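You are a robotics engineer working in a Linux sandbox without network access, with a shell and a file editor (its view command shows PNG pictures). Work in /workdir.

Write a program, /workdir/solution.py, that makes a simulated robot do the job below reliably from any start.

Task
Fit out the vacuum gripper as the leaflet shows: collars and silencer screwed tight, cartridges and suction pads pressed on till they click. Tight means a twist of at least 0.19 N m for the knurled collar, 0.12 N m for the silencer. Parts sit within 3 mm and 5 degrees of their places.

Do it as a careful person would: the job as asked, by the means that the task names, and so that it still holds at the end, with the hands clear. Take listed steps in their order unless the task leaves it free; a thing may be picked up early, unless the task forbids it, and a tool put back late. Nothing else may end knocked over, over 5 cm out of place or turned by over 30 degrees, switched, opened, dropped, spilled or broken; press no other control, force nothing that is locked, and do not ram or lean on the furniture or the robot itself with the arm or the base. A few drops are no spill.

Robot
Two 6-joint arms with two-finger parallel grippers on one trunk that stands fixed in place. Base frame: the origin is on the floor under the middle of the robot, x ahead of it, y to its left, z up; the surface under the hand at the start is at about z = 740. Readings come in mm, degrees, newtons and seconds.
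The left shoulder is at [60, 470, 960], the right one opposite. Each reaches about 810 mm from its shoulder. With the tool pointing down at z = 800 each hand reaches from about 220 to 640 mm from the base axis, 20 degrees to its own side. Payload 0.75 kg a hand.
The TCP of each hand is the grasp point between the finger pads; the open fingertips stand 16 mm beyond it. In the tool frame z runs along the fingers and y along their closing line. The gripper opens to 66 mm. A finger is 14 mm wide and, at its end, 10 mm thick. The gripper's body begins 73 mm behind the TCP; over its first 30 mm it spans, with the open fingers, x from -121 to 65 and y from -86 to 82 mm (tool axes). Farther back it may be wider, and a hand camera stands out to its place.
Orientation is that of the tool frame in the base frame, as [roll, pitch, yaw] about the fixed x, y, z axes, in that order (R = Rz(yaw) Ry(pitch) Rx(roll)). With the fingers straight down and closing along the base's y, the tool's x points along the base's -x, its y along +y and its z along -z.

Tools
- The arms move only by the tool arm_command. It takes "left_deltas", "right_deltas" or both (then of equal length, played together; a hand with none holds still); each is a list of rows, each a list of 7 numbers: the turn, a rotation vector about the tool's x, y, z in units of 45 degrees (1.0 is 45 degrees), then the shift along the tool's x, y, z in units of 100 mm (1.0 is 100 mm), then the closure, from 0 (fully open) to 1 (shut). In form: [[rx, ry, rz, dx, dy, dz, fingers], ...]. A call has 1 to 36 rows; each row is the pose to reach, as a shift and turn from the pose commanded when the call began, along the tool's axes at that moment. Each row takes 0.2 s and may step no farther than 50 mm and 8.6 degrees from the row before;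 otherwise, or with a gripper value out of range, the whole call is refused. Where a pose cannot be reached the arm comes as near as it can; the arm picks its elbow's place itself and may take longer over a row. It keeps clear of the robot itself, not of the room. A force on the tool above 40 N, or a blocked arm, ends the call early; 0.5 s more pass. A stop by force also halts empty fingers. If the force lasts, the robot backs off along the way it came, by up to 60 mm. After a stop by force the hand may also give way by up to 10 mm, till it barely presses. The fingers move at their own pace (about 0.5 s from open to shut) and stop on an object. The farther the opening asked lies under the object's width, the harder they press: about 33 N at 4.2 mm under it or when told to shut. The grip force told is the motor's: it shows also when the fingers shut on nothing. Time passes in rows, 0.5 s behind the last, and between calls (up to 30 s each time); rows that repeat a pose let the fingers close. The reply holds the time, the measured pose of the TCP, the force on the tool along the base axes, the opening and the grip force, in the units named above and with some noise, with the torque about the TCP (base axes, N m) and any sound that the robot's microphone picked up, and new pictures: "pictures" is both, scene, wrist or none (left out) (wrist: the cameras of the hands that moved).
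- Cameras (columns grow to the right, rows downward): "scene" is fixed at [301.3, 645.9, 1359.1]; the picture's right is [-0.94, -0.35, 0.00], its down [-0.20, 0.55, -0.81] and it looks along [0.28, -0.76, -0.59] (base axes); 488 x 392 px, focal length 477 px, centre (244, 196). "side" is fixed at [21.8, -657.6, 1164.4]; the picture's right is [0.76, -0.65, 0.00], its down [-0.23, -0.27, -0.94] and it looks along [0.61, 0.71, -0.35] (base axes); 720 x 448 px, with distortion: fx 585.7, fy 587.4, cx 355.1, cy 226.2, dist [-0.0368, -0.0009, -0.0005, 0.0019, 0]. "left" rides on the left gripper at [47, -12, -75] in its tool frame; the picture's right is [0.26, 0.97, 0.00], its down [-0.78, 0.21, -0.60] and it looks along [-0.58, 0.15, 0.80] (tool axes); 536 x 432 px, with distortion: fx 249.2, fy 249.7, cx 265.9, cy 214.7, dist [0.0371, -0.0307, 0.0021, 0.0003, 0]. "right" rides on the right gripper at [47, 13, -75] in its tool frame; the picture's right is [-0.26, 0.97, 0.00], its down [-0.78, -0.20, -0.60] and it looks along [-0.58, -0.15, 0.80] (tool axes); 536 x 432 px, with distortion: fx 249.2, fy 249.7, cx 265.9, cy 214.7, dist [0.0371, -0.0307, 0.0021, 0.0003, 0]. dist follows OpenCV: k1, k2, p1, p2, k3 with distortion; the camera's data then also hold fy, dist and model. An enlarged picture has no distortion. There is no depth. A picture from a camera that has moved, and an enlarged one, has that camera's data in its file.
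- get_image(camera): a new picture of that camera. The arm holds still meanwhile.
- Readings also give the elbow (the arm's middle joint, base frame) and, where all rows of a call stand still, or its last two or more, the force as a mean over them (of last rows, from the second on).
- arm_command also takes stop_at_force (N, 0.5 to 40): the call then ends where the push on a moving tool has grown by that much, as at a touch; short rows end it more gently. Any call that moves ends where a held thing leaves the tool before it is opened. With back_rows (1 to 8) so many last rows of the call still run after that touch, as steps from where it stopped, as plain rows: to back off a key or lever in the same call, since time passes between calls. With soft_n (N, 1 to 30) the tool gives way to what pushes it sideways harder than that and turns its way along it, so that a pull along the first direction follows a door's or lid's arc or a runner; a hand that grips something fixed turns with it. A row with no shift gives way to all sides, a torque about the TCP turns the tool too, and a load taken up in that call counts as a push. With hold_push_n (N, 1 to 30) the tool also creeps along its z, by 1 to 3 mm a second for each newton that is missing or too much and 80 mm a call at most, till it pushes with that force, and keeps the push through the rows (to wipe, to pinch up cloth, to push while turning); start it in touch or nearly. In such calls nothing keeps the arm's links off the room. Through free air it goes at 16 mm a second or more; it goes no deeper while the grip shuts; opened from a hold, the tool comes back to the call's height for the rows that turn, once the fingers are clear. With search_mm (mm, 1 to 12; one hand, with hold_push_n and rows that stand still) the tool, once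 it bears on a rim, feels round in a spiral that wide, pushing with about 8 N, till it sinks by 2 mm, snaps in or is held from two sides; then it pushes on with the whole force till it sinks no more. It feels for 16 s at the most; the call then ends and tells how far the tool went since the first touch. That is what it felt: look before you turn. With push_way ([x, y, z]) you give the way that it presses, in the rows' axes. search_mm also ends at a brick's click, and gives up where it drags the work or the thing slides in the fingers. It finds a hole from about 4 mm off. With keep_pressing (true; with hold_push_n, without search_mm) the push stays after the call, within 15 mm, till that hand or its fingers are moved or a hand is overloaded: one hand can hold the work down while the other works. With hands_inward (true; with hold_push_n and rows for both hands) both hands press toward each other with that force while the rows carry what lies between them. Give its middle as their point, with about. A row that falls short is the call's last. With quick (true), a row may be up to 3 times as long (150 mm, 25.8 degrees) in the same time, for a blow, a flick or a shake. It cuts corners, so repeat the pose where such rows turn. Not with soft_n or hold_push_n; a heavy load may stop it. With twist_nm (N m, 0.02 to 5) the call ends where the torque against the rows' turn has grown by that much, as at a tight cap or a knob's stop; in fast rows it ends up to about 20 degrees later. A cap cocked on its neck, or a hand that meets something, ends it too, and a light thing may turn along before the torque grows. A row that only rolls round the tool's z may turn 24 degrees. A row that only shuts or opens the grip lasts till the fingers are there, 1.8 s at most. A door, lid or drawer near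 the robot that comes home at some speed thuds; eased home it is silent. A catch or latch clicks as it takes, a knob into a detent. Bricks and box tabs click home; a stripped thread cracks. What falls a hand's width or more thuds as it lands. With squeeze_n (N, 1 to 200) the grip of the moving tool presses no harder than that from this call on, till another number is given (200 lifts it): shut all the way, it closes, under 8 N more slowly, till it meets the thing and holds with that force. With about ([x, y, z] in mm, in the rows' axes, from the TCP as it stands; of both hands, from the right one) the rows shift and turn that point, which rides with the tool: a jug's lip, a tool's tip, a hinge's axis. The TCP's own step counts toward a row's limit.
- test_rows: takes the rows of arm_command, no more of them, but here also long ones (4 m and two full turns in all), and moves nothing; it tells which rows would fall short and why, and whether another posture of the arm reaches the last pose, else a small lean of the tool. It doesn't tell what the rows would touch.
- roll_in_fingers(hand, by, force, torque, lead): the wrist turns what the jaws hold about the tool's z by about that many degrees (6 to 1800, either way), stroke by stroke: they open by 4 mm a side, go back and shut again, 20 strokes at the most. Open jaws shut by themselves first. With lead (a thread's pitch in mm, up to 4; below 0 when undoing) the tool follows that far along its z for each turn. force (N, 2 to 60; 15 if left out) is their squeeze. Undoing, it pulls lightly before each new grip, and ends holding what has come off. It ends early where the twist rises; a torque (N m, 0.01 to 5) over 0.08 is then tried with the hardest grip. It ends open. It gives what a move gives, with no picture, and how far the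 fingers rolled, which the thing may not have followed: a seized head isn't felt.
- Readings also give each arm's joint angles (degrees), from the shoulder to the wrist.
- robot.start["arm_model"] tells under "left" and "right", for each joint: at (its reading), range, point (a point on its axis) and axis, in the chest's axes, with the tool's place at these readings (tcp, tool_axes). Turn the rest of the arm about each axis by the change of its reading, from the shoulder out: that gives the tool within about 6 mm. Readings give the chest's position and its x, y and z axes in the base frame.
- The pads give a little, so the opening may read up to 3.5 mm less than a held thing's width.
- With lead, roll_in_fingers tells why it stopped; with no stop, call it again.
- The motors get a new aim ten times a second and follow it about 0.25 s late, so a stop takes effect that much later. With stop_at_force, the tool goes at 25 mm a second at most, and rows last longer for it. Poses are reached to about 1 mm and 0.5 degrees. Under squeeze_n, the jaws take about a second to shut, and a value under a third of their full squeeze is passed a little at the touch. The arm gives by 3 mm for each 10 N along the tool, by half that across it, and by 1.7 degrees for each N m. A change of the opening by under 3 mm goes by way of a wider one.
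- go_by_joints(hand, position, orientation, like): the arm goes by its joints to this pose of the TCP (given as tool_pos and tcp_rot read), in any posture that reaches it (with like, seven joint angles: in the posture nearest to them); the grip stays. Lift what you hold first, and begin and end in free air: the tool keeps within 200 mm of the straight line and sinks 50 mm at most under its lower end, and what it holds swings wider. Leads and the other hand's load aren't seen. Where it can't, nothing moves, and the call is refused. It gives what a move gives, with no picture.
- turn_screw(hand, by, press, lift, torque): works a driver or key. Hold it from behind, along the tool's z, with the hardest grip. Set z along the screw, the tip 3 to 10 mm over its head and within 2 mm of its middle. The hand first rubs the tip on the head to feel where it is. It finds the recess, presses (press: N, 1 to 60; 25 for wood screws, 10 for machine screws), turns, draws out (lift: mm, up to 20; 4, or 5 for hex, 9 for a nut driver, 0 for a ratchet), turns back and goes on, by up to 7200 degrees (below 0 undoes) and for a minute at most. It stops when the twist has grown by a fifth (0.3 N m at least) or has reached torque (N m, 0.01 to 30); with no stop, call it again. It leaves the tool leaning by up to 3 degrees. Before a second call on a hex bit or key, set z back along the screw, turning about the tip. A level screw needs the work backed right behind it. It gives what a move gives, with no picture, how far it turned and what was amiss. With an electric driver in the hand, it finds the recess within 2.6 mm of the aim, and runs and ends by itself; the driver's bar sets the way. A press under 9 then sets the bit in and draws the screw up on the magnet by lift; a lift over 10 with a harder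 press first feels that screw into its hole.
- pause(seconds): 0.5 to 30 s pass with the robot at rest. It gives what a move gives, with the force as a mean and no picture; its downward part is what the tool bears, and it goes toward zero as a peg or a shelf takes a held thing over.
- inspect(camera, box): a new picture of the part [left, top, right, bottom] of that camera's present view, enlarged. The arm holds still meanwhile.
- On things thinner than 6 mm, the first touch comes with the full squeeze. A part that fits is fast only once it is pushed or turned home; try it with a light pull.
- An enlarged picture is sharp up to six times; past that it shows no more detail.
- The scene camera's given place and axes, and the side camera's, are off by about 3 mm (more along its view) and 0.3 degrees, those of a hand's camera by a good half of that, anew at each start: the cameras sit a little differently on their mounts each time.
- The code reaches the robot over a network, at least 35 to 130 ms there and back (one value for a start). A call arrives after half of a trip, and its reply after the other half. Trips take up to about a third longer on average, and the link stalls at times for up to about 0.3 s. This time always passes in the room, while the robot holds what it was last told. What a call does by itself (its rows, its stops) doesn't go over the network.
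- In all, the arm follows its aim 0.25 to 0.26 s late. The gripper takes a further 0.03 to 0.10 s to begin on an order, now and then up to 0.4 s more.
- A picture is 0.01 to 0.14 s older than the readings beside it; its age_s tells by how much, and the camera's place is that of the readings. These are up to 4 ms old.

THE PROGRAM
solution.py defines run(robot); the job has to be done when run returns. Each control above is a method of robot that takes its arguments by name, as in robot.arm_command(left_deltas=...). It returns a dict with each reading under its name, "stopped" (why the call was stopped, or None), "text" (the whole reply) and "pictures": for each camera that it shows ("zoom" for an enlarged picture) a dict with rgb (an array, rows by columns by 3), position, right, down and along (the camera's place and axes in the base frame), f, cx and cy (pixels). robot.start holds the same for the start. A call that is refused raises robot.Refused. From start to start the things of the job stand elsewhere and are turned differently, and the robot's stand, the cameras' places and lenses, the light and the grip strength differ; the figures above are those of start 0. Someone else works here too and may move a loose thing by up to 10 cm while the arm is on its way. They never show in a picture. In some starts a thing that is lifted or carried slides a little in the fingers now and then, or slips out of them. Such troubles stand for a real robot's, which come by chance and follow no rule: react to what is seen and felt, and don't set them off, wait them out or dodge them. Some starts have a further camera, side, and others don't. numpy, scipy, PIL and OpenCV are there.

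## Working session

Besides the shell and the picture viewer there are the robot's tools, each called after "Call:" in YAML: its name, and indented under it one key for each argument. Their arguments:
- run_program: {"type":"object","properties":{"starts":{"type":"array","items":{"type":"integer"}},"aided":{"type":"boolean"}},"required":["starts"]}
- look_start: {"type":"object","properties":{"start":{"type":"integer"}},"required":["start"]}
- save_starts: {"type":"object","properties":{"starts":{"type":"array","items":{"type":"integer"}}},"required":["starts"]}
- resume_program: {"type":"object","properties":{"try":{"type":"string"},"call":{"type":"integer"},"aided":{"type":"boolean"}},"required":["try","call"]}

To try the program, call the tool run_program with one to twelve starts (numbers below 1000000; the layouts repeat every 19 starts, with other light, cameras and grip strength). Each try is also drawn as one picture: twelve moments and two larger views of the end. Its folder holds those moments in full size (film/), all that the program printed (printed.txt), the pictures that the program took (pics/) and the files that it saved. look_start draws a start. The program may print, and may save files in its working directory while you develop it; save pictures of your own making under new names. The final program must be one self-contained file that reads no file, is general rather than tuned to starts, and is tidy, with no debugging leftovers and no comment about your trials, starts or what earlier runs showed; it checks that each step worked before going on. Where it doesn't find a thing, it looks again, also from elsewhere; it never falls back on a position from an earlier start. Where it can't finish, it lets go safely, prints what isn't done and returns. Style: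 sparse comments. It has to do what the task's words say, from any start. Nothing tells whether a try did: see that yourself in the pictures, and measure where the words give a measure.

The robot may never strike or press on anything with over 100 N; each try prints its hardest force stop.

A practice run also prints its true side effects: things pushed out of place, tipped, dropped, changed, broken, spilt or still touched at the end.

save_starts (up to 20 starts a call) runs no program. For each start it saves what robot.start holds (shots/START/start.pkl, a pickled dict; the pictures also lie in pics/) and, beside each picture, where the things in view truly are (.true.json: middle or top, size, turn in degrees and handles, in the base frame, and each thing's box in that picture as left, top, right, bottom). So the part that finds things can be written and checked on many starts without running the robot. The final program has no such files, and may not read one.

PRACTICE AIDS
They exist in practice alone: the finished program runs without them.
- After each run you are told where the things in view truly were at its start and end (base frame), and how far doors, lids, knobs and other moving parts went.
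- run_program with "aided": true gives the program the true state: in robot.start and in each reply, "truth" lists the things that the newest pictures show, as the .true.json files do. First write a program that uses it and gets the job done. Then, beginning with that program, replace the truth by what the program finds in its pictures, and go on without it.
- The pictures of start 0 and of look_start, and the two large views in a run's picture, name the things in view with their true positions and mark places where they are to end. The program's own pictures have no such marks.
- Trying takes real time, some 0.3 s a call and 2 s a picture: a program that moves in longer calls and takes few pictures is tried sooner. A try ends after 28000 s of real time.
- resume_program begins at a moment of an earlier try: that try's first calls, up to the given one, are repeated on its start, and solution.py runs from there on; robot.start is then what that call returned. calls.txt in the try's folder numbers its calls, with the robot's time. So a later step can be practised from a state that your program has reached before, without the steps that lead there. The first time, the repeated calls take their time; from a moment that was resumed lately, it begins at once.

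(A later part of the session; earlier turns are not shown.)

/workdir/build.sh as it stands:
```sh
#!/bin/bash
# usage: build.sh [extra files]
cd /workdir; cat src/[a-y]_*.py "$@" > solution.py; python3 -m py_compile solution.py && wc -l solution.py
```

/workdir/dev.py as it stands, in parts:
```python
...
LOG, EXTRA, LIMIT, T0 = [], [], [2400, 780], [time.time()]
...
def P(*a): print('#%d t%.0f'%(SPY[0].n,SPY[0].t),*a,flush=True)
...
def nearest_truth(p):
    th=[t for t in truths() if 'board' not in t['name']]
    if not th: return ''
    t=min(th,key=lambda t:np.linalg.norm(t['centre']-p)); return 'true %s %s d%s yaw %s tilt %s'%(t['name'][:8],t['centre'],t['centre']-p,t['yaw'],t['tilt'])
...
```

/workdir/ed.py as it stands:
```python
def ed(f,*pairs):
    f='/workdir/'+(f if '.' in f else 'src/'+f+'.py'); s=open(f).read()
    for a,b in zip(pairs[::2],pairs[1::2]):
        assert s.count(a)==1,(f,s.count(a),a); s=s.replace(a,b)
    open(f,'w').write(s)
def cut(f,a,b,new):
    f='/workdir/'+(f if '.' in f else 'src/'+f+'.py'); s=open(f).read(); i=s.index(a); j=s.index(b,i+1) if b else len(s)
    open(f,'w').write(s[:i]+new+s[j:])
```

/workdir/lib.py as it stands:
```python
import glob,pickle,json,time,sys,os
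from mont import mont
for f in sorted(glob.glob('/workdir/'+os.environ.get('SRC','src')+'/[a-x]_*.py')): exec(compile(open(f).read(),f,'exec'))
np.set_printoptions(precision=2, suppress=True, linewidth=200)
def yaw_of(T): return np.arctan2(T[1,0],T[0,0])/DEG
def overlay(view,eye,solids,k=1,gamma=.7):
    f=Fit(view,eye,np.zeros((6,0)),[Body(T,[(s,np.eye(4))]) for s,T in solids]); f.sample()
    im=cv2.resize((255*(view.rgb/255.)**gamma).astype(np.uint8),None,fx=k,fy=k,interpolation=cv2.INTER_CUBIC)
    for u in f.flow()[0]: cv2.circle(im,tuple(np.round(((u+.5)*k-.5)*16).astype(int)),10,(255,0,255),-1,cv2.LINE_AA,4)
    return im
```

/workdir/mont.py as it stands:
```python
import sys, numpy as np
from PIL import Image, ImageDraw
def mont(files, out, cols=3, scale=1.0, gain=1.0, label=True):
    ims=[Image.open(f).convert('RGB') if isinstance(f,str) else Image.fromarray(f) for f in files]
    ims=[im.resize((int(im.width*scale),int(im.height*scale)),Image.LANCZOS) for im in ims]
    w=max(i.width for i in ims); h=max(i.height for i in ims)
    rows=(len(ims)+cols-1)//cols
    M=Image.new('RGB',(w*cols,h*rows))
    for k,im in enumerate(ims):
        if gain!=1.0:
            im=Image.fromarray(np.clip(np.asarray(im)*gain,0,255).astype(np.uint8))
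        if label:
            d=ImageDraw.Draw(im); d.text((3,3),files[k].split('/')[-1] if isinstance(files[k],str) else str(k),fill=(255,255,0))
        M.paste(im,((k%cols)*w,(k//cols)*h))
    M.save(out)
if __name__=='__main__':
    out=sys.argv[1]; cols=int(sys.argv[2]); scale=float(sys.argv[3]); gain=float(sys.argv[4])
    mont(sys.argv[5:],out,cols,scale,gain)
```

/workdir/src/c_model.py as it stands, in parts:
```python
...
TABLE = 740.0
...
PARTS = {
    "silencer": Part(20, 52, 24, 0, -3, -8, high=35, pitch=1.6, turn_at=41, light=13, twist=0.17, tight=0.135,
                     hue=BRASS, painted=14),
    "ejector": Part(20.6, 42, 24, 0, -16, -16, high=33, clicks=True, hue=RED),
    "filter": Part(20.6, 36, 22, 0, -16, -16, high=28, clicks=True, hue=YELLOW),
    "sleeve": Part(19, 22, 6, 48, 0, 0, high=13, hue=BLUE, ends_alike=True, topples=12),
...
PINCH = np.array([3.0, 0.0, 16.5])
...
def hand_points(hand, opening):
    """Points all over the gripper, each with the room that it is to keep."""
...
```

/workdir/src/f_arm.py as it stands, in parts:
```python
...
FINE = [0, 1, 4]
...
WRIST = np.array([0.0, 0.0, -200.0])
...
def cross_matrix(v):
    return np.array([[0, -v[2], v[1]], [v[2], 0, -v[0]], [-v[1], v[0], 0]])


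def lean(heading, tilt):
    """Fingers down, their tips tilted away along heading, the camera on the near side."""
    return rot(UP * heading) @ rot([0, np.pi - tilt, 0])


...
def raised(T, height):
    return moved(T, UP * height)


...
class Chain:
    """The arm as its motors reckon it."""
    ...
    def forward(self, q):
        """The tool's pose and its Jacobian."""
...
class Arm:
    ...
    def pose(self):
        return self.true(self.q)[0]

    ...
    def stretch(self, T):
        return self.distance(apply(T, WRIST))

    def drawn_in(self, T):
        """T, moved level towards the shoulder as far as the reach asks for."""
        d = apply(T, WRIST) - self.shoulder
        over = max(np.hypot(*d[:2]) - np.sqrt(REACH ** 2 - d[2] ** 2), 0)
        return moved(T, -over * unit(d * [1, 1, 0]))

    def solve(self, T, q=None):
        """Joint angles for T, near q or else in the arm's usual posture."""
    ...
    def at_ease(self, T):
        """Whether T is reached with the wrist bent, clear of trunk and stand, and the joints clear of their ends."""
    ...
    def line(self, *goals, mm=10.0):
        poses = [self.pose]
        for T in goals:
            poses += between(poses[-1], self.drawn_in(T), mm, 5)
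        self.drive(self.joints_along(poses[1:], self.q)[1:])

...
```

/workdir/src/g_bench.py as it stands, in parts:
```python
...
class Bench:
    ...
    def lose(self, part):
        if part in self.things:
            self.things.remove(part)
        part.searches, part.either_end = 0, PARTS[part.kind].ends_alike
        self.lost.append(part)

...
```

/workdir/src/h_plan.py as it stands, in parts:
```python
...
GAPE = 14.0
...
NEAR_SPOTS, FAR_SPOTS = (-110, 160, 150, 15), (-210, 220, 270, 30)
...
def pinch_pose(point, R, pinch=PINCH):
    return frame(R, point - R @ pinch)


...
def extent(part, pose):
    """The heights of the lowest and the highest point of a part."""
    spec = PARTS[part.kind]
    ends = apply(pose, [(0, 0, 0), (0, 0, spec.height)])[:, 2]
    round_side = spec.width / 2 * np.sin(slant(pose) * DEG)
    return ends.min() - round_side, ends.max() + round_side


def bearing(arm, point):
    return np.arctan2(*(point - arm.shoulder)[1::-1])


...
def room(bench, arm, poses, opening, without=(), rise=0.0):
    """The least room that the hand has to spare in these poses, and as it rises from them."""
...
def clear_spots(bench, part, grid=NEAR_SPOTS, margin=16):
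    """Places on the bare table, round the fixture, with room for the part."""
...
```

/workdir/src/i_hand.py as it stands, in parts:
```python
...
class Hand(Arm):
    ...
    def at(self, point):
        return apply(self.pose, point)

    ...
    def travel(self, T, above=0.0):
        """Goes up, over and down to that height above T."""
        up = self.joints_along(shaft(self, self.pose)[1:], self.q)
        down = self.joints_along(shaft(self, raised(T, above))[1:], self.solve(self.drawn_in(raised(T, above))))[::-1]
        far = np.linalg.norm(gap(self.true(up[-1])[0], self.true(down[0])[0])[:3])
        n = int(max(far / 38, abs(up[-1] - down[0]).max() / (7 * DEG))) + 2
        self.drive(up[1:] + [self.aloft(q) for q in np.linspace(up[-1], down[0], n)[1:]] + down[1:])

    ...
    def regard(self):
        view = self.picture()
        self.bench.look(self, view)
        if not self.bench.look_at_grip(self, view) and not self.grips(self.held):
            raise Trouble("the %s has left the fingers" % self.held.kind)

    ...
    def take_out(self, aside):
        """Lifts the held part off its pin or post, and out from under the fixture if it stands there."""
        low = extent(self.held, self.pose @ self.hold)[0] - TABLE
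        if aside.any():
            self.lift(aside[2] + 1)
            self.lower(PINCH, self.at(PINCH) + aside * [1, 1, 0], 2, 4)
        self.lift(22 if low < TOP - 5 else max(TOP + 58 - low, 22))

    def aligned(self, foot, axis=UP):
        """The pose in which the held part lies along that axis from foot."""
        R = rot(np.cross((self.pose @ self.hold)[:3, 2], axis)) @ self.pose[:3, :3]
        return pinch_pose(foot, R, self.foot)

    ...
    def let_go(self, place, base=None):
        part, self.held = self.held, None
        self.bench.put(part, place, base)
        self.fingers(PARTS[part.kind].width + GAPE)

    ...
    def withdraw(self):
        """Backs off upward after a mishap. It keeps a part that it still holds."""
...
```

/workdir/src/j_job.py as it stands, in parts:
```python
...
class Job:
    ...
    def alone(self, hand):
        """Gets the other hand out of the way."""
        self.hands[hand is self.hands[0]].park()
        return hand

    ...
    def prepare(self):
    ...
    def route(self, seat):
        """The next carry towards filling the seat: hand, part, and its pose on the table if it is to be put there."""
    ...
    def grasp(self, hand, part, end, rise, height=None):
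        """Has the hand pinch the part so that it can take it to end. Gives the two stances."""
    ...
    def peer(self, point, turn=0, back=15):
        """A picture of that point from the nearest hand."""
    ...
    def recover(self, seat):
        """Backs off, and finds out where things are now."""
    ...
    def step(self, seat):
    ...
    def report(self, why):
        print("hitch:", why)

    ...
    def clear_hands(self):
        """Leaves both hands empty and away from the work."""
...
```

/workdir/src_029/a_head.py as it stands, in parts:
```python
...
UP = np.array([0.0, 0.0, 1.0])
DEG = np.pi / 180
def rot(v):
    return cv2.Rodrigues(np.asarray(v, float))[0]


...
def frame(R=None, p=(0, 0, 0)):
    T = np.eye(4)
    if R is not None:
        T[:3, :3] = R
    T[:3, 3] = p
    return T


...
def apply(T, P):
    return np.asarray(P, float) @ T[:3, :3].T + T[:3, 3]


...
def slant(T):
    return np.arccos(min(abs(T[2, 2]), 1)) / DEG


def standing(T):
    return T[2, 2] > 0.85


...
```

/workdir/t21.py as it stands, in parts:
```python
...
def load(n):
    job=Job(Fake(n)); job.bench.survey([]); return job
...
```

```bash
cd /workdir; for s in 69 72 64; do echo "## $s"; grep -E "TROUBLE|SEARCH|found|END|stopped|not done" runs/032_start$s/out.txt | cut -c1-220; done; sed -n '/===== large pad (50, 88)/,/===== small pad (50/p' runs/032_start69/out.txt | grep -E "=====|TROUBLE|route|PICK|SET|INSERT|done" | cut -c1-200; for s in 7 12 15 1; do echo "## $s"; grep -E "TROUBLE|RESULT|no way" runs/032_start$s/out.txt | cut -c1-170; done
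```

```text
## 69
#765 t1375 TROUBLE the large pad is not where it was ['fetch', 'grasp', 'see']
#771 t1381 SEARCH large pad [305.7 -31.9 740. ]
#780 t1415   found [295.2  24.7 776. ] [ 0. -0. -1.] None [([514.0, -95.0, 772.0], 0), ([289.0, 27.0, 758.0], 180)]
#827 t1520 TROUBLE the left hand met something ['deliver', 'set_down', 'lower']
#841 t1538 TROUBLE the left hand met something ['deliver', 'set_down', 'lower']
#842 t1538 !! None stopped in row 1 (left hand): the arm was blocked (forearm on something outside); the commanded pose is now the measured one
#842 t1538 TROUBLE stopped in row 1 (left hand): the arm was blocked (forearm on something outside); the commanded pose is now the measured one ['withdraw', 'ease', 'play']
#853 t1552 TROUBLE the left hand met something ['deliver', 'set_down', 'lower']
#868 t1570 TROUBLE the left hand met something ['deliver', 'set_down', 'lower']
#882 t1586 TROUBLE the left hand met something ['deliver', 'set_down', 'lower']
#895 t1601 TROUBLE the left hand met something ['deliver', 'set_down', 'lower']
#907 t1616 TROUBLE the left hand met something ['deliver', 'set_down', 'lower']
#922 t1633 TROUBLE the left hand met something ['deliver', 'set_down', 'lower']
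not done: large pad at (50, 88)
#1137 t1957 END [('small', 4)]
## 72
#886 t1500 END [('large', 3), ('eject', 3)]
## 64
#134 t266 SEEK .7, 960.7] | chest axes: [[1.0, 0.0, 0.0], [0.0, 1.0, 0.0], [0.0, 0.0, 1.0]] | stopped in row 3 (right hand): it sank and bears again, or is held from two sides; the commanded pose is now the measured one
#134 t266 !! None stopped in row 3 (right hand): it sank and bears again, or is held from two sides; the commanded pose is now the measured one
#846 t1534 END [('large', 3)]
#740 t1316 ===== large pad (50, 88)
#740 t1316 route 3.2s right [305.6 -31.5 740. ]
#743 t1334 PICK right large pad [ 424.7 -134.3  754. ] tilt 0  
#754 t1346 SET [305.6 -31.5 740. ] slant 0 tilt 0
#762 t1358 route 0.1s left False
#765 t1375 TROUBLE the large pad is not where it was ['fetch', 'grasp', 'see']
#780 t1415 route 52.1s left [532.1 390.4 776. ]
#782 t1452 PICK left large pad [295.   25.4 776. ] tilt 6  ('axis', array([ 0., -0., -1.]), 'q', array([ 65.1,  38. ,  75.5,  -6.8,  68.2, 117.1]))
#793 t1465 SET [532.1 390.4 776. ] slant 0 tilt 6
#803 t1480 route 2.5s left [529.2 372.6 761. ]
#805 t1490 PICK left large pad [532.4 389.7 776. ] tilt 42  ('axis', array([-0., -0., -1.]), 'q', array([ -3. ,  23.6, 115.9,  71.9,  30.3,  71.3]))
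#818 t1505 SET [529.2 372.6 761. ] slant 90 tilt 49
#827 t1520 TROUBLE the left hand met something ['deliver', 'set_down', 'lower']
#834 t1529 SET [529.2 372.6 761. ] slant 90 tilt 49
#841 t1538 TROUBLE the left hand met something ['deliver', 'set_down', 'lower']
#842 t1538 TROUBLE stopped in row 1 (left hand): the arm was blocked (forearm on something outside); the commanded pose is now the measured one ['withdraw', 'ease', 'play']
#847 t1544 SET [529.2 372.6 761. ] slant 90 tilt 49
#853 t1552 TROUBLE the left hand met something ['deliver', 'set_down', 'lower']
#861 t1561 SET [529.2 372.6 761. ] slant 90 tilt 49
#868 t1570 TROUBLE the left hand met something ['deliver', 'set_down', 'lower']
#876 t1579 SET [529.2 372.6 761. ] slant 90 tilt 49
#882 t1586 TROUBLE the left hand met something ['deliver', 'set_down', 'lower']
#889 t1594 SET [529.2 372.6 761. ] slant 90 tilt 49
#895 t1601 TROUBLE the left hand met something ['deliver', 'set_down', 'lower']
#902 t1609 SET [529.2 372.6 761. ] slant 90 tilt 49
#907 t1616 TROUBLE the left hand met something ['deliver', 'set_down', 'lower']
#915 t1624 SET [529.2 372.6 761. ] slant 90 tilt 49
#922 t1633 TROUBLE the left hand met something ['deliver', 'set_down', 'lower']
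#922 t1633 done False
#958 t1680 ===== large pad (-50, 88)
#958 t1680 route 0.9s left [532.1 390.4 740. ]
#961 t1691 PICK left large pad [533.6 369.6 760.8] tilt 49  ('axis', array([ 0.3,  1. , -0. ]), 'q', array([  -8.1,   50.3,   69.8,   42. ,   86. , -125.8]))
#976 t1708 SET [532.1 390.4 740. ] slant 0 tilt 42
#984 t1723 route 0.0s left False
#986 t1730 PICK left large pad [529.9 388.6 740. ] tilt 0  
#1000 t1746 INSERT large pad (-50, 88) tilt 0
#1017 t1769 done True
#1017 t1769 ===== small pad (50, -88)
## 7
#90 t229 RESULT large pad steps 2 True true large su [509.0, 240.0, 758.0] d[ 0.  -1.6  0. ] yaw -111.0 tilt 0
#93 t235 no way
#163 t393 RESULT large pad steps 2 True true large su [483.0, -59.0, 758.0] d[ 1.2 -0.7  0. ] yaw 60.0 tilt 0
#166 t401 no way
## 12
#88 t212 RESULT large pad steps 2 True true large su [351.0, -59.0, 758.0] d[ 0.3 -2.1  0. ] yaw 159.0 tilt 0
#91 t219 no way
#175 t388 RESULT large pad steps 2 True true large su [530.0, 389.0, 758.0] d[ 1.7 -1.4  0. ] yaw -94.0 tilt 0
#178 t393 no way
## 15
#112 t278 RESULT large pad steps 4 True true large su [482.0, -157.0, 758.0] d[ 2.7 -5.   0. ] yaw -179.0 tilt 0
#189 t419 RESULT small pad steps 2 True true small su [482.0, -69.0, 758.0] d[ 2.6 -4.4  0. ] yaw -179.0 tilt 0
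#273 t585 RESULT large pad steps 2 True true large su [540.0, -9.0, 758.0] d[ 2.5 -4.9  0. ] yaw 45.0 tilt 0
#316 t674 TROUBLE there is no way to get at the small pad ['fetch', 'route', 'make_way']
#318 t686 TROUBLE there is no way to get at the small pad ['fetch', 'route', 'make_way']
#320 t696 TROUBLE there is no way to get at the small pad ['fetch', 'route', 'make_way']
#322 t705 TROUBLE there is no way to get at the small pad ['fetch', 'route', 'make_way']
#324 t715 TROUBLE there is no way to get at the small pad ['fetch', 'route', 'make_way']
#326 t725 TROUBLE there is no way to get at the small pad ['fetch', 'route', 'make_way']
#328 t734 TROUBLE there is no way to get at the small pad ['fetch', 'route', 'make_way']
#330 t743 TROUBLE there is no way to get at the small pad ['fetch', 'route', 'make_way']
#332 t752 TROUBLE there is no way to get at the small pad ['fetch', 'route', 'make_way']
#336 t764 RESULT small pad steps 8 True true small su [289.0, -265.0, 754.0] d[ 2.5 -4.1 -1. ] yaw -15.0 tilt 87
## 1
#99 t258 RESULT large pad steps 2 True true large su [351.0, -217.0, 758.0] d[-4.4  4.2  0. ] yaw 144.0 tilt 0
#171 t402 RESULT small pad steps 2 True true small su [559.0, -250.0, 758.0] d[-5.1  4.2  0. ] yaw 55.0 tilt 0
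#247 t537 RESULT large pad steps 2 True true large su [530.0, 292.0, 758.0] d[-4.4  6.7  0. ] yaw -128.0 tilt 0
#282 t619 TROUBLE the small pad does not come down on the table []
```

```bash
cd /workdir; sed -n '/^#805 t1490 PICK/,/^#847 t1544 SET/p' runs/032_start69/out.txt | cut -c1-200; ls runs/032_start69/film; ls runs/032_start69/pics | grep png | sort -n | awk -F_ '$1>900 && $1<1010' | tr '\n' ' '; cat > t67.py <<'EOF'
from lib import *
m,L,_,E=pickle.load(open(f'runs/032_start69/log.pkl','rb')); st=E[0]; side='left'
ch=Chain(st['arm_model'][side],frame(np.transpose(st['chest axes']),st['chest position']))
print(ch.points, ch.tool)
for n,name,k,r in L:
    if 819<=n<=843 and name=='arm_command':
        q=np.radians(r[side+'_joint angles'])[ch.joints]; T,J=ch.forward(q)
        print(n,(q/DEG).round(),apply(T,PINCH).round(),'wrist',apply(T,WRIST).round(),'elbow',r['left_elbow'],r[side+'_wrist_force'])
print(T)
EOF
python3 t67.py
```

```text
#805 t1490 PICK left large pad [532.4 389.7 776. ] tilt 42  ('axis', array([-0., -0., -1.]), 'q', array([ -3. ,  23.6, 115.9,  71.9,  30.3,  71.3]))
#807 t1493  look 0.71 n161 [ 0.2 -0.4  0.4] [ 0.1 -0.1 -0. ] large pad 0.69 sleeve board 0.75
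#809 t1496   lower 2 calls [-0.1  1.3 -1.1] F 2.4
#813 t1500   lower 4 calls [-0.2  0.3  0.4] F 1.7
#814 t1501   held o 39.6 [ 0.4  0.1 -0.7]
#818 t1505   lift 4 calls [-0.6 -0.2 22.4] o 39.1
#818 t1505 SET [529.2 372.6 761. ] slant 90 tilt 49
#820 t1513  look 0.00 n4 [0. 0. 0.] [0. 0. 0.] 
#820 t1513   grip 0.78 n48 [0.2 0.1 0.4] [1.5 0.4] o 39.1 true large su [526.0, 386.0, 794.0] d[-1.2 -1.2  0.4] yaw -20.0 tilt 102
#822 t1515  look 0.00 n7 [0. 0. 0.] [-0. -0. -0.] 
#822 t1515   grip 0.76 n48 [-0.2 -0.   0.3] [ 0.8 -0.6] o 39.1 true large su [532.0, 388.0, 774.0] d[-1.8 -2.  -0.6] yaw -11.0 tilt 90
#827 t1520 TROUBLE the left hand met something ['deliver', 'set_down', 'lower']
#832 t1525   lift 3 calls [-0.1 -1.6 27. ] o 39.0
#834 t1529 SET [529.2 372.6 761. ] slant 90 tilt 49
#836 t1532  look 0.00 n2 [0. 0. 0.] [-0.  0.  0.] 
#836 t1532   grip 0.83 n48 [ 0.1 -0.  -0.1] [0.4 0.5] o 39.0 true large su [530.0, 387.0, 801.0] d[-0.8 -1.1  1. ] yaw -20.0 tilt 102
#838 t1534  look 0.00 n8 [0. 0. 0.] [ 0. -0. -0.] 
#838 t1534   grip 0.78 n48 [-0.1 -0.   0.2] [ 0.3 -0.4] o 39.0 true large su [529.0, 391.0, 774.0] d[-1.5 -1.5  0. ] yaw -9.0 tilt 89
#841 t1538 TROUBLE the left hand met something ['deliver', 'set_down', 'lower']
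#842 t1538 !! None stopped in row 1 (left hand): the arm was blocked (forearm on something outside); the commanded pose is now the measured one
#842 t1538 TROUBLE stopped in row 1 (left hand): the arm was blocked (forearm on something outside); the commanded pose is now the measured one ['withdraw', 'ease', 'play']
#845 t1541   lift 2 calls [ 0.4 -1.4 28.3] o 39.0
#847 t1544 SET [529.2 372.6 761. ] slant 90 tilt 49
00_0s.png
01_82s.png
02_135s.png
03_216s.png
04_334s.png
05_514s.png
06_715s.png
07_932s.png
08_1150s.png
09_1388s.png
10_1707s.png
11_1957s.png
908_left.png 910_left.png 922_left.png 924_left.png 937_left.png 939_left.png 950_left.png 952_left.png 963_left.png 965_left.png 977_left.png 979_left.png [[  59.91  470.22  912.2 ]
 [  59.91  470.22  960.2 ]
 [ 100.82  437.94 1261.6 ]
 [ 256.57  314.7  1284.7 ]
 [ 334.5   253.13 1296.2 ]
 [ 333.    253.63 1191.5 ]] [[  -1.      0.     -0.01  331.7 ]
 [   0.      1.      0.    254.13]
 [   0.01    0.     -1.   1096.5 ]
 [   0.      0.      0.      1.  ]]
819 [ 30.  43.  90. -54.  68. 147.] [528. 385. 791.] wrist [465. 237. 935.] elbow [275.0, 344.5, 1137.6] [-5.3, 1.6, 2.0]
820 [ 30.  43.  90. -54.  68. 147.] [528. 385. 790.] wrist [466. 237. 935.] elbow [274.3, 346.2, 1140.2] [-5.2, 2.6, 1.5]
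821 [ 33.  50.  90. -67.  71. 153.] [535. 387. 771.] wrist [446. 221. 879.] elbow [286.0, 324.0, 1112.7] [1.7, 0.2, -0.3]
822 [ 33.  50.  90. -67.  71. 153.] [535. 387. 771.] wrist [446. 221. 878.] elbow [286.0, 324.0, 1112.7] [1.1, -1.0, 2.2]
823 [ 33.  50.  91. -68.  71. 153.] [535. 387. 770.] wrist [445. 222. 877.] elbow [287.6, 328.8, 1108.3] [-1.8, 1.9, 5.2]
824 [ 33.  50.  91. -68.  70. 153.] [536. 386. 767.] wrist [445. 222. 876.] elbow [288.7, 325.8, 1107.3] [-2.2, 1.4, 7.3]
825 [ 33.  50.  91. -68.  70. 153.] [536. 386. 768.] wrist [445. 222. 876.] elbow [288.7, 325.8, 1107.3] [-0.2, 0.7, 7.7]
826 [ 33.  50.  91. -68.  71. 153.] [535. 387. 768.] wrist [445. 222. 876.] elbow [288.7, 325.8, 1107.3] [-5.8, 3.6, 11.8]
827 [ 33.  50.  90. -68.  71. 153.] [536. 387. 768.] wrist [446. 222. 875.] elbow [283.4, 325.1, 1106.2] [-10.5, 6.2, 16.1]
828 [ 33.  50.  91. -68.  71. 153.] [535. 388. 769.] wrist [445. 222. 876.] elbow [283.1, 324.9, 1109.0] [-0.7, 0.1, 0.2]
829 [ 33.  50.  91. -68.  71. 153.] [535. 388. 769.] wrist [445. 222. 876.] elbow [283.1, 324.9, 1109.0] [-0.1, 0.0, -0.7]
830 [ 33.  50.  91. -68.  72. 153.] [534. 387. 774.] wrist [444. 219. 878.] elbow [284.9, 325.9, 1108.3] [2.7, -2.0, -5.7]
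831 [ 33.  49.  91. -68.  73. 154.] [536. 387. 782.] wrist [445. 219. 884.] elbow [283.0, 326.2, 1113.4] [5.7, -1.9, -5.7]
832 [ 34.  48.  91. -68.  74. 154.] [535. 386. 797.] wrist [445. 216. 895.] elbow [277.5, 323.5, 1118.0] [5.9, -2.6, -4.6]
833 [ 34.  30.  91. -65.  82. 138.] [533. 386. 938.] wrist [ 443.  215. 1034.] elbow [226.1, 357.7, 1191.3] [0.8, -0.6, -4.4]
834 [ 34.  30.  90. -65.  82. 138.] [533. 385. 938.] wrist [ 443.  214. 1035.] elbow [226.1, 357.7, 1191.3] [-0.6, 0.1, -3.6]
835 [ 30.  42.  89. -54.  68. 147.] [532. 386. 798.] wrist [468. 237. 941.] elbow [275.0, 346.9, 1137.5] [-0.7, -0.9, 1.3]
836 [ 30.  43.  90. -54.  68. 147.] [531. 386. 797.] wrist [467. 237. 940.] elbow [275.0, 346.9, 1137.5] [-1.4, 0.8, 3.1]
837 [ 33.  50.  90. -67.  72. 154.] [531. 390. 771.] wrist [446. 221. 877.] elbow [282.2, 325.0, 1107.5] [-6.0, 3.9, 4.6]
838 [ 33.  50.  90. -67.  72. 154.] [531. 390. 771.] wrist [446. 221. 876.] elbow [282.2, 325.0, 1107.5] [-6.8, 3.7, 5.0]
839 [ 33.  50.  90. -67.  71. 154.] [535. 386. 768.] wrist [446. 221. 876.] elbow [285.0, 325.4, 1104.8] [-8.5, 4.9, 7.9]
840 [ 33.  50.  90. -67.  70. 154.] [536. 385. 767.] wrist [447. 221. 876.] elbow [285.0, 325.4, 1104.8] [-13.5, 8.2, 11.9]
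841 [ 33.  50.  90. -67.  71. 154.] [535. 387. 768.] wrist [447. 221. 876.] elbow [285.0, 325.4, 1104.8] [-15.6, 10.7, 14.2]
842 [ 33.  50.  90. -67.  71. 154.] [534. 387. 769.] wrist [446. 221. 876.] elbow [284.4, 324.8, 1107.8] [-1.9, 0.9, 0.9]
843 [ 33.  50.  90. -67.  71. 154.] [534. 387. 769.] wrist [446. 221. 876.] elbow [284.4, 324.8, 1107.8] [-2.1, 0.9, 1.0]
[[  0.02  -0.91   0.41 527.26]
 [ -0.54   0.33   0.77 376.1 ]
 [ -0.84  -0.24  -0.49 779.26]
 [  0.     0.     0.     1.  ]]
```

View /workdir/runs/032_start69/film.png

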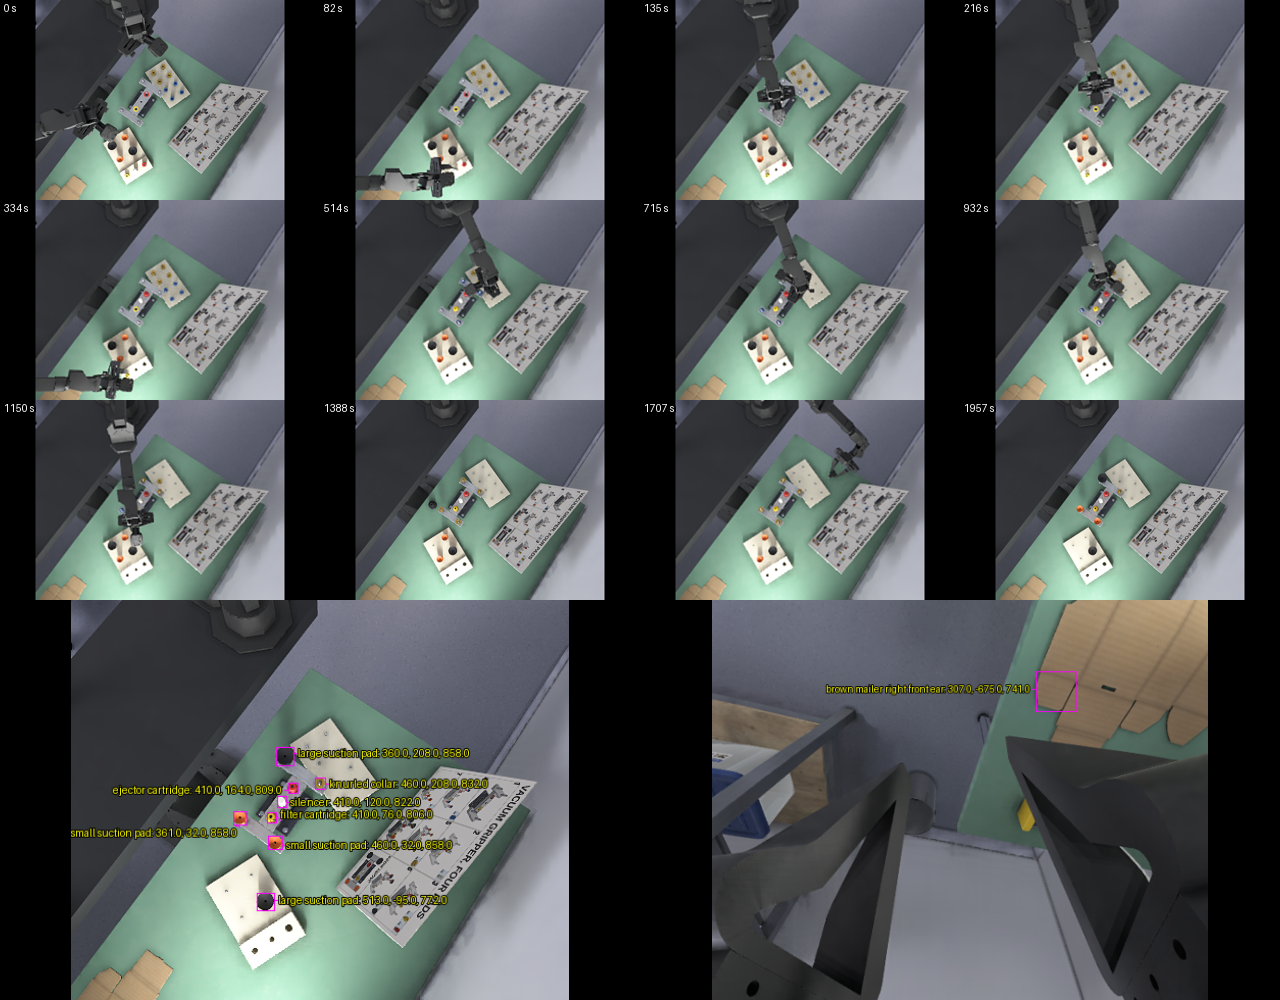

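```bash
cd /workdir; grep -B9 "^#282 t619 TROUBLE" runs/032_start1/out.txt | cut -c1-200; cat > p3.py <<'EOF'
from ed import ed,cut
cut('i_hand','    def aligned(','    def let_go(','''    def aligned(self, foot, axis=UP, share=1.0):
        """The pose in which the held part lies along that axis from foot, or has made that share of the turn."""
        R = rot(share * np.cross((self.pose @ self.hold)[:3, 2], axis)) @ self.pose[:3, :3]
        return pinch_pose(foot, R, self.foot)

    def bring(self, foot, T, axis=UP, shares=(1,)):
        """Carries the part to just above foot, and aligns it by the first of the shares for which there is room."""
        self.travel(pinch_pose(foot, T[:3, :3], self.foot), 38)
        self.regard()
        for share in shares:
            T = self.aligned(foot + UP * 4, axis, share)
            if room(self.bench, self, [T], PARTS[self.held.kind].width + GAPE) > 0 and self.at_ease(T):
                break
        self.line(raised(T, 10), mm=8)
        self.regard()

''')
ed('i_hand','''        """Leaves the held part on the table in that pose."""
        foot = end[:3, 3]
        self.bring(foot, T, end[:3, 2])
''','''        """Leaves the held part on the table in about that pose."""
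        self.bring(end[:3, 3], T, end[:3, 2], (1, 0.5, 0))
        foot = np.r_[end[:2, 3], TABLE + self.at(self.foot)[2] - extent(self.held, self.pose @ self.hold)[0]]
''','(x, y, foot[2])))','(x, y, end[2, 3])))')
ed('j_job','''                if upset:
                    self.recover(seat)
''','''                if upset and mishaps % 3 == 0:
                    self.clear_hands()
                if upset:
                    self.recover(seat)
''')
EOF
python3 p3.py; sed -n '/def fill/,$p' src/j_job.py
```

```text
#260 t587   held o 27.1 [-1.2  0.2 -1.1]
#264 t591   lift 4 calls [ 2.  -0.5 24.9] o 27.1
#264 t591 SET [313.2  44.8 755. ] slant 90 tilt 38
#267 t601  look 0.67 n67 [-2.1  1.7  0.3] [0.3 0.6 0.3] frame 0.67
#267 t601   grip 0.75 n82 [-0.5  0.3 -0.2] [ 1.5 -0.6] o 27.1 true small su [295.0, 36.0, 796.0] d[-4.5  6.3 -0.9] yaw -41.0 tilt 83
#269 t604  look 0.61 n42 [0.3 0.6 1.4] [ 0.2 -0.1 -0.2] frame 0.61
#269 t604   grip 0.78 n81 [ 0.   0.1 -0.2] [ 0.7 -0.1] o 27.1 true small su [306.0, 31.0, 768.0] d[-3.8  5.9 -1.8] yaw -31.0 tilt 90
#281 t618   lower 12 calls [  7.8  -5.6 -41.5] F 5.9
#281 t618   sink 0 calls [-7.8  5.6 44.5] F 5.9
#282 t619 TROUBLE the small pad does not come down on the table []
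    def fill(self, seat):
        mishaps, upset = 0, False
        for _ in range(50):
            try:
                if upset and mishaps % 3 == 0:
                    self.clear_hands()
                if upset:
                    self.recover(seat)
                    upset = False
                self.step(seat)
            except DeadEnd as why:
                return self.report(why)
            except self.faults as why:
                self.report(why)
                mishaps, upset = mishaps + 1, True
            if seat.done or mishaps > 9:
                break

    def report(self, why):
        print("hitch:", why)

    def put_away(self, hand):
        """Stands the part that the hand still holds on a clear spot."""
        part, grip = hand.held, Grip(slant(hand.hold), PARTS[hand.held.kind].pinch)
        for spot in sorted(clear_spots(self.bench, part), key=hand.distance):
            way = stance(self.bench, hand, part, frame(None, spot), grip, 14)
            if way.pose is not None and standing(hand.pose @ hand.hold):
                return hand.set_down(frame(None, spot), way.pose)
        hand.sink(hand.at(hand.foot) * [1, 1, 0] + UP * TABLE, 5.5)
        hand.let_go(hand.pose @ hand.hold)

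    def clear_hands(self):
        """Leaves both hands empty and away from the work."""
        for hand in self.hands:
            for _ in range(3):
                try:
                    hand.withdraw()
                    if hand.held:
                        self.put_away(hand)
                        hand.withdraw()
                    hand.park()
                    break
                except self.faults as why:
                    self.report(why)

    def work(self):
        """Fills the seats in the leaflet's order, but puts nothing on top of a part that is not done."""
        self.prepare()
        for k, seat in enumerate(self.seats):
            if all(under.done for under in self.seats[:k] if under.at == seat.at):
                self.fill(seat)
                if not seat.done:
                    self.clear_hands()
```

```bash
cd /workdir; cat > t68.py <<'EOF'
from lib import *
m,L,_,E=pickle.load(open(f'runs/032_start1/log.pkl','rb')); st=E[0]; side='right'
ch=Chain(st['arm_model'][side],frame(np.transpose(st['chest axes']),st['chest position']))
print(ch.range/DEG)
for n,name,k,r in L:
    if 266<=n<=282 and name=='arm_command':
        q=np.radians(r[side+'_joint angles'])[ch.joints]; T,J=ch.forward(q)
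        J=J[:3]-cross_matrix(T[:3,:3]@PINCH)@J[3:]; P=apply(T,hand_points(side,66.)[0])
        print(n,(q/DEG).round(1),apply(T,PINCH).round(),'wrist',apply(T,WRIST).round(),r[side+'_wrist_force'],np.linalg.svd(J[:,FINE])[1].round(),np.maximum(P[:,0]-175.5,P[:,2]-829.5).min().round(),np.array(k[side+'_deltas'][-1][:6])*[45,45,45,100,100,100])
EOF
python3 t68.py
```

```text
[[-175.  175.]
 [-104.   70.]
 [   2.  178.]
 [-175.  175.]
 [-105.  126.]
 [-175.  175.]]
266 [  69.7   36.5   96.3  -53.    23.8 -130.4] [319.  31. 791.] wrist [215. -50. 963.] [-0.6, -0.6, 2.2] [609. 568. 104.] 12.0 [ -1.09   1.08  -0.03 -49.96 -23.95  84.1 ]
267 [  69.7   36.5   96.3  -53.1   23.8 -130.4] [319.  31. 791.] wrist [215. -50. 963.] [0.3, 0.0, 2.6] [609. 568. 104.] 12.0 [0. 0. 0. 0. 0. 0.]
268 [  67.8   39.7  101.7 -112.5   18.2  -72.4] [335.  40. 777.] wrist [220. -76. 919.] [3.5, 2.0, 3.9] [618. 603.   6.] 20.0 [-0.08 11.65 -1.33 -4.51  1.98 25.19]
269 [  67.7   39.9  101.9 -113.3   18.3  -72.5] [335.  39. 774.] wrist [221. -77. 917.] [1.9, 0.9, 2.6] [618. 602.   7.] 20.0 [0. 0. 0. 0. 0. 0.]
270 [  69.9   42.2  102.2 -113.9   28.8  -72.2] [344.  31. 772.] wrist [204. -74. 899.] [5.0, -0.9, 3.8] [612. 600.  12.] 12.0 [-11.08   4.08  -5.38  -2.26 -13.81  -3.69]
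271 [  63.7   36.5  102.3 -113.5   -1.5  -73. ] [306.  42. 778.] wrist [248. -89. 941.] [1.3, 2.9, -5.9] [613. 588.  44.] 15.0 [ 22.84  -4.1    7.33  20.78  -0.34 -21.55]
272 [  67.1   38.4  102.3 -111.9   12.7  -74.6] [323.  42. 777.] wrist [225. -79. 927.] [-0.3, -0.8, 1.7] [616. 599.  15.] 14.0 [-11.81   1.44  -2.94 -11.14  12.14  15.23]
273 [  69.2   40.5  102.4 -111.6   25.3  -74.2] [342.  32. 777.] wrist [210. -75. 911.] [4.1, -4.2, 5.3] [611. 600.   8.] 20.0 [-12.93   3.67  -5.02  -1.44  -4.38  -0.13]
274 [  46.8   31.3   98.7 -113.5  -50.5  -72.5] [291.   2. 856.] wrist [ 359. -151.  994.] [1.0, 0.8, -4.0] [555. 512. 122.] 74.0 [ 54.64  -5.42  16.85  35.23  43.95 -88.63]
275 [  51.9   29.4   98.4 -114.   -29.1  -71.6] [331.  32. 861.] wrist [ 329. -126. 1009.] [1.0, -0.8, -3.2] [605. 567.  92.] 88.0 [-18.11   6.46  -4.7   39.34  24.59   5.59]
276 [  54.1   30.4   98.3 -113.9  -22.6  -71.6] [335.  41. 853.] wrist [ 317. -115. 1002.] [-1.8, -4.1, 1.6] [617. 580.  81.] 78.0 [ -4.03  -0.76  -0.6  -12.18   3.49  21.22]
277 [  54.8   31.7   98.3 -114.1  -20.9  -71.4] [334.  42. 840.] wrist [ 313. -111.  992.] [-2.1, -3.1, 1.9] [618. 583.  79.] 68.0 [-1.05 -0.77 -0.07 -8.31  0.46  9.33]
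278 [  55.4   32.9   98.3 -114.7  -19.2  -70.9] [333.  41. 828.] wrist [ 309. -108.  983.] [-1.8, -3.9, 2.1] [618. 584.  77.] 58.0 [-1.21 -0.73 -0.08 -8.35  1.13  9.1 ]
279 [  56.4   34.2   98.3 -114.8  -16.5  -70.9] [333.  43. 816.] wrist [ 303. -103.  973.] [-2.4, -4.1, 2.7] [621. 588.  72.] 54.0 [-1.48 -0.53 -0.26 -7.2   0.57  8.84]
280 [  57.6   35.4   97.9 -114.5  -14.2  -71.3] [330.  47. 807.] wrist [296. -97. 965.] [-2.0, -1.8, 4.1] [625. 593.  68.] 49.0 [-1.56 -0.58 -0.27 -7.88  0.83  8.95]
281 [  58.2   36.5   97.8 -114.3  -13.7  -72.8] [325.  48. 797.] wrist [293. -94. 957.] [-4.0, -0.5, 5.9] [624. 593.  66.] 44.0 [-0.59 -0.95  0.52 -9.66  5.52  6.09]
282 [  58.2   36.5   97.6 -115.4  -13.5  -71.7] [327.  48. 798.] wrist [293. -93. 958.] [-2.9, -1.7, -0.4] [625. 594.  68.] 45.0 [  0.48   1.35  -2.5   12.55 -10.55  -3.76]
```

```bash
cd /workdir; cat > p4.py <<'EOF'
from ed import ed,cut
ed('f_arm','FINE = [0, 1, 4]','FINE, COARSE = [0, 1, 4], [0, 1, 2]',
'by waist, shoulder and wrist alone."""','by waist, shoulder and wrist alone where these can do it."""',
'''        by = np.zeros(6)
        by[FINE] = np.linalg.solve(J[:, FINE], step)
''','''        by, joints = np.zeros(6), FINE if np.linalg.svd(J[:, FINE])[1][-1] > 50 else COARSE
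        by[joints] = np.linalg.solve(J[:, joints], step)
''')
EOF
python3 p4.py; cat > e17.py <<'EOF'

def main(robot):
    LIMIT[1]=1500
    rng=np.random.default_rng(int(abs(robot.start['left_tool_pos'][0]*1000+robot.start['right_tool_pos'][1]*10)))
    job=Job(robot); job.prepare(); b=job.bench; kind='large pad'; spec=PARTS[kind]
    for seat in [s for s in job.seats if s.kind==kind]:
        P('=====',kind)
        try:
            hand,part,spot=job.route(seat); was=spot[:3,3] if spot is not None else apply(b.frame.pose,(-110,0,0))
            spots=[p for p in clear_spots(b,part,FAR_SPOTS,8) if np.linalg.norm(p-was)<110]
            A,B=job.grasp(hand,part,spot if spot is not None else part.pose,14); hand.take_out(A.aside)
            p=spots[rng.integers(len(spots))]; p=p+(hand.drawn_in(pinch_pose(p+UP*60,lean(bearing(hand,p),0)))[:3,3]-pinch_pose(p+UP*60,lean(bearing(hand,p),0))[:3,3])*0
            tilt=slant(hand.hold)+rng.uniform(40,55) if slant(hand.hold)<15 else slant(hand.hold)-40
            T=pinch_pose(p+UP*rng.uniform(45,75),lean(bearing(hand,p),tilt*DEG))
            if room(b,hand,[T],66.)<0 or hand.stretch(T)>590: T=pinch_pose(was+UP*60,lean(bearing(hand,was),min(tilt,42)*DEG))
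            hand.travel(T); hand.let_go(frame(None,was)); robot.pause(seconds=2); hand.withdraw(); b.lose(part)
        except job.faults as why:
            job.report(why); job.clear_hands(); continue
        upset=True
        for k in range(12):
            try:
                if upset: job.recover(seat); upset=False
                if part not in b.things and not any(h.held for h in job.hands): break
                if part in b.things and standing(part.pose): break
                job.step(seat)
            except DeadEnd as why:
                job.report(why); break
            except job.faults as why:
                job.report(why); upset=True
        try:
            for h in job.hands: h.withdraw()
            job.peer(part.pose[:3,3])
        except job.faults as why: job.report(why)
        P('RESULT',kind,'steps',k,part in b.things,nearest_truth(apply(part.pose,UP*PARTS[kind].height/2)))
        job.clear_hands()
        if part in b.things: part.kind='large pad'; b.stock=lambda kind,f=b.stock,p=part:[t for t in f(kind) if t is not p]
EOF
./build.sh dev.py e17.py
```

```text
2105 solution.py
```

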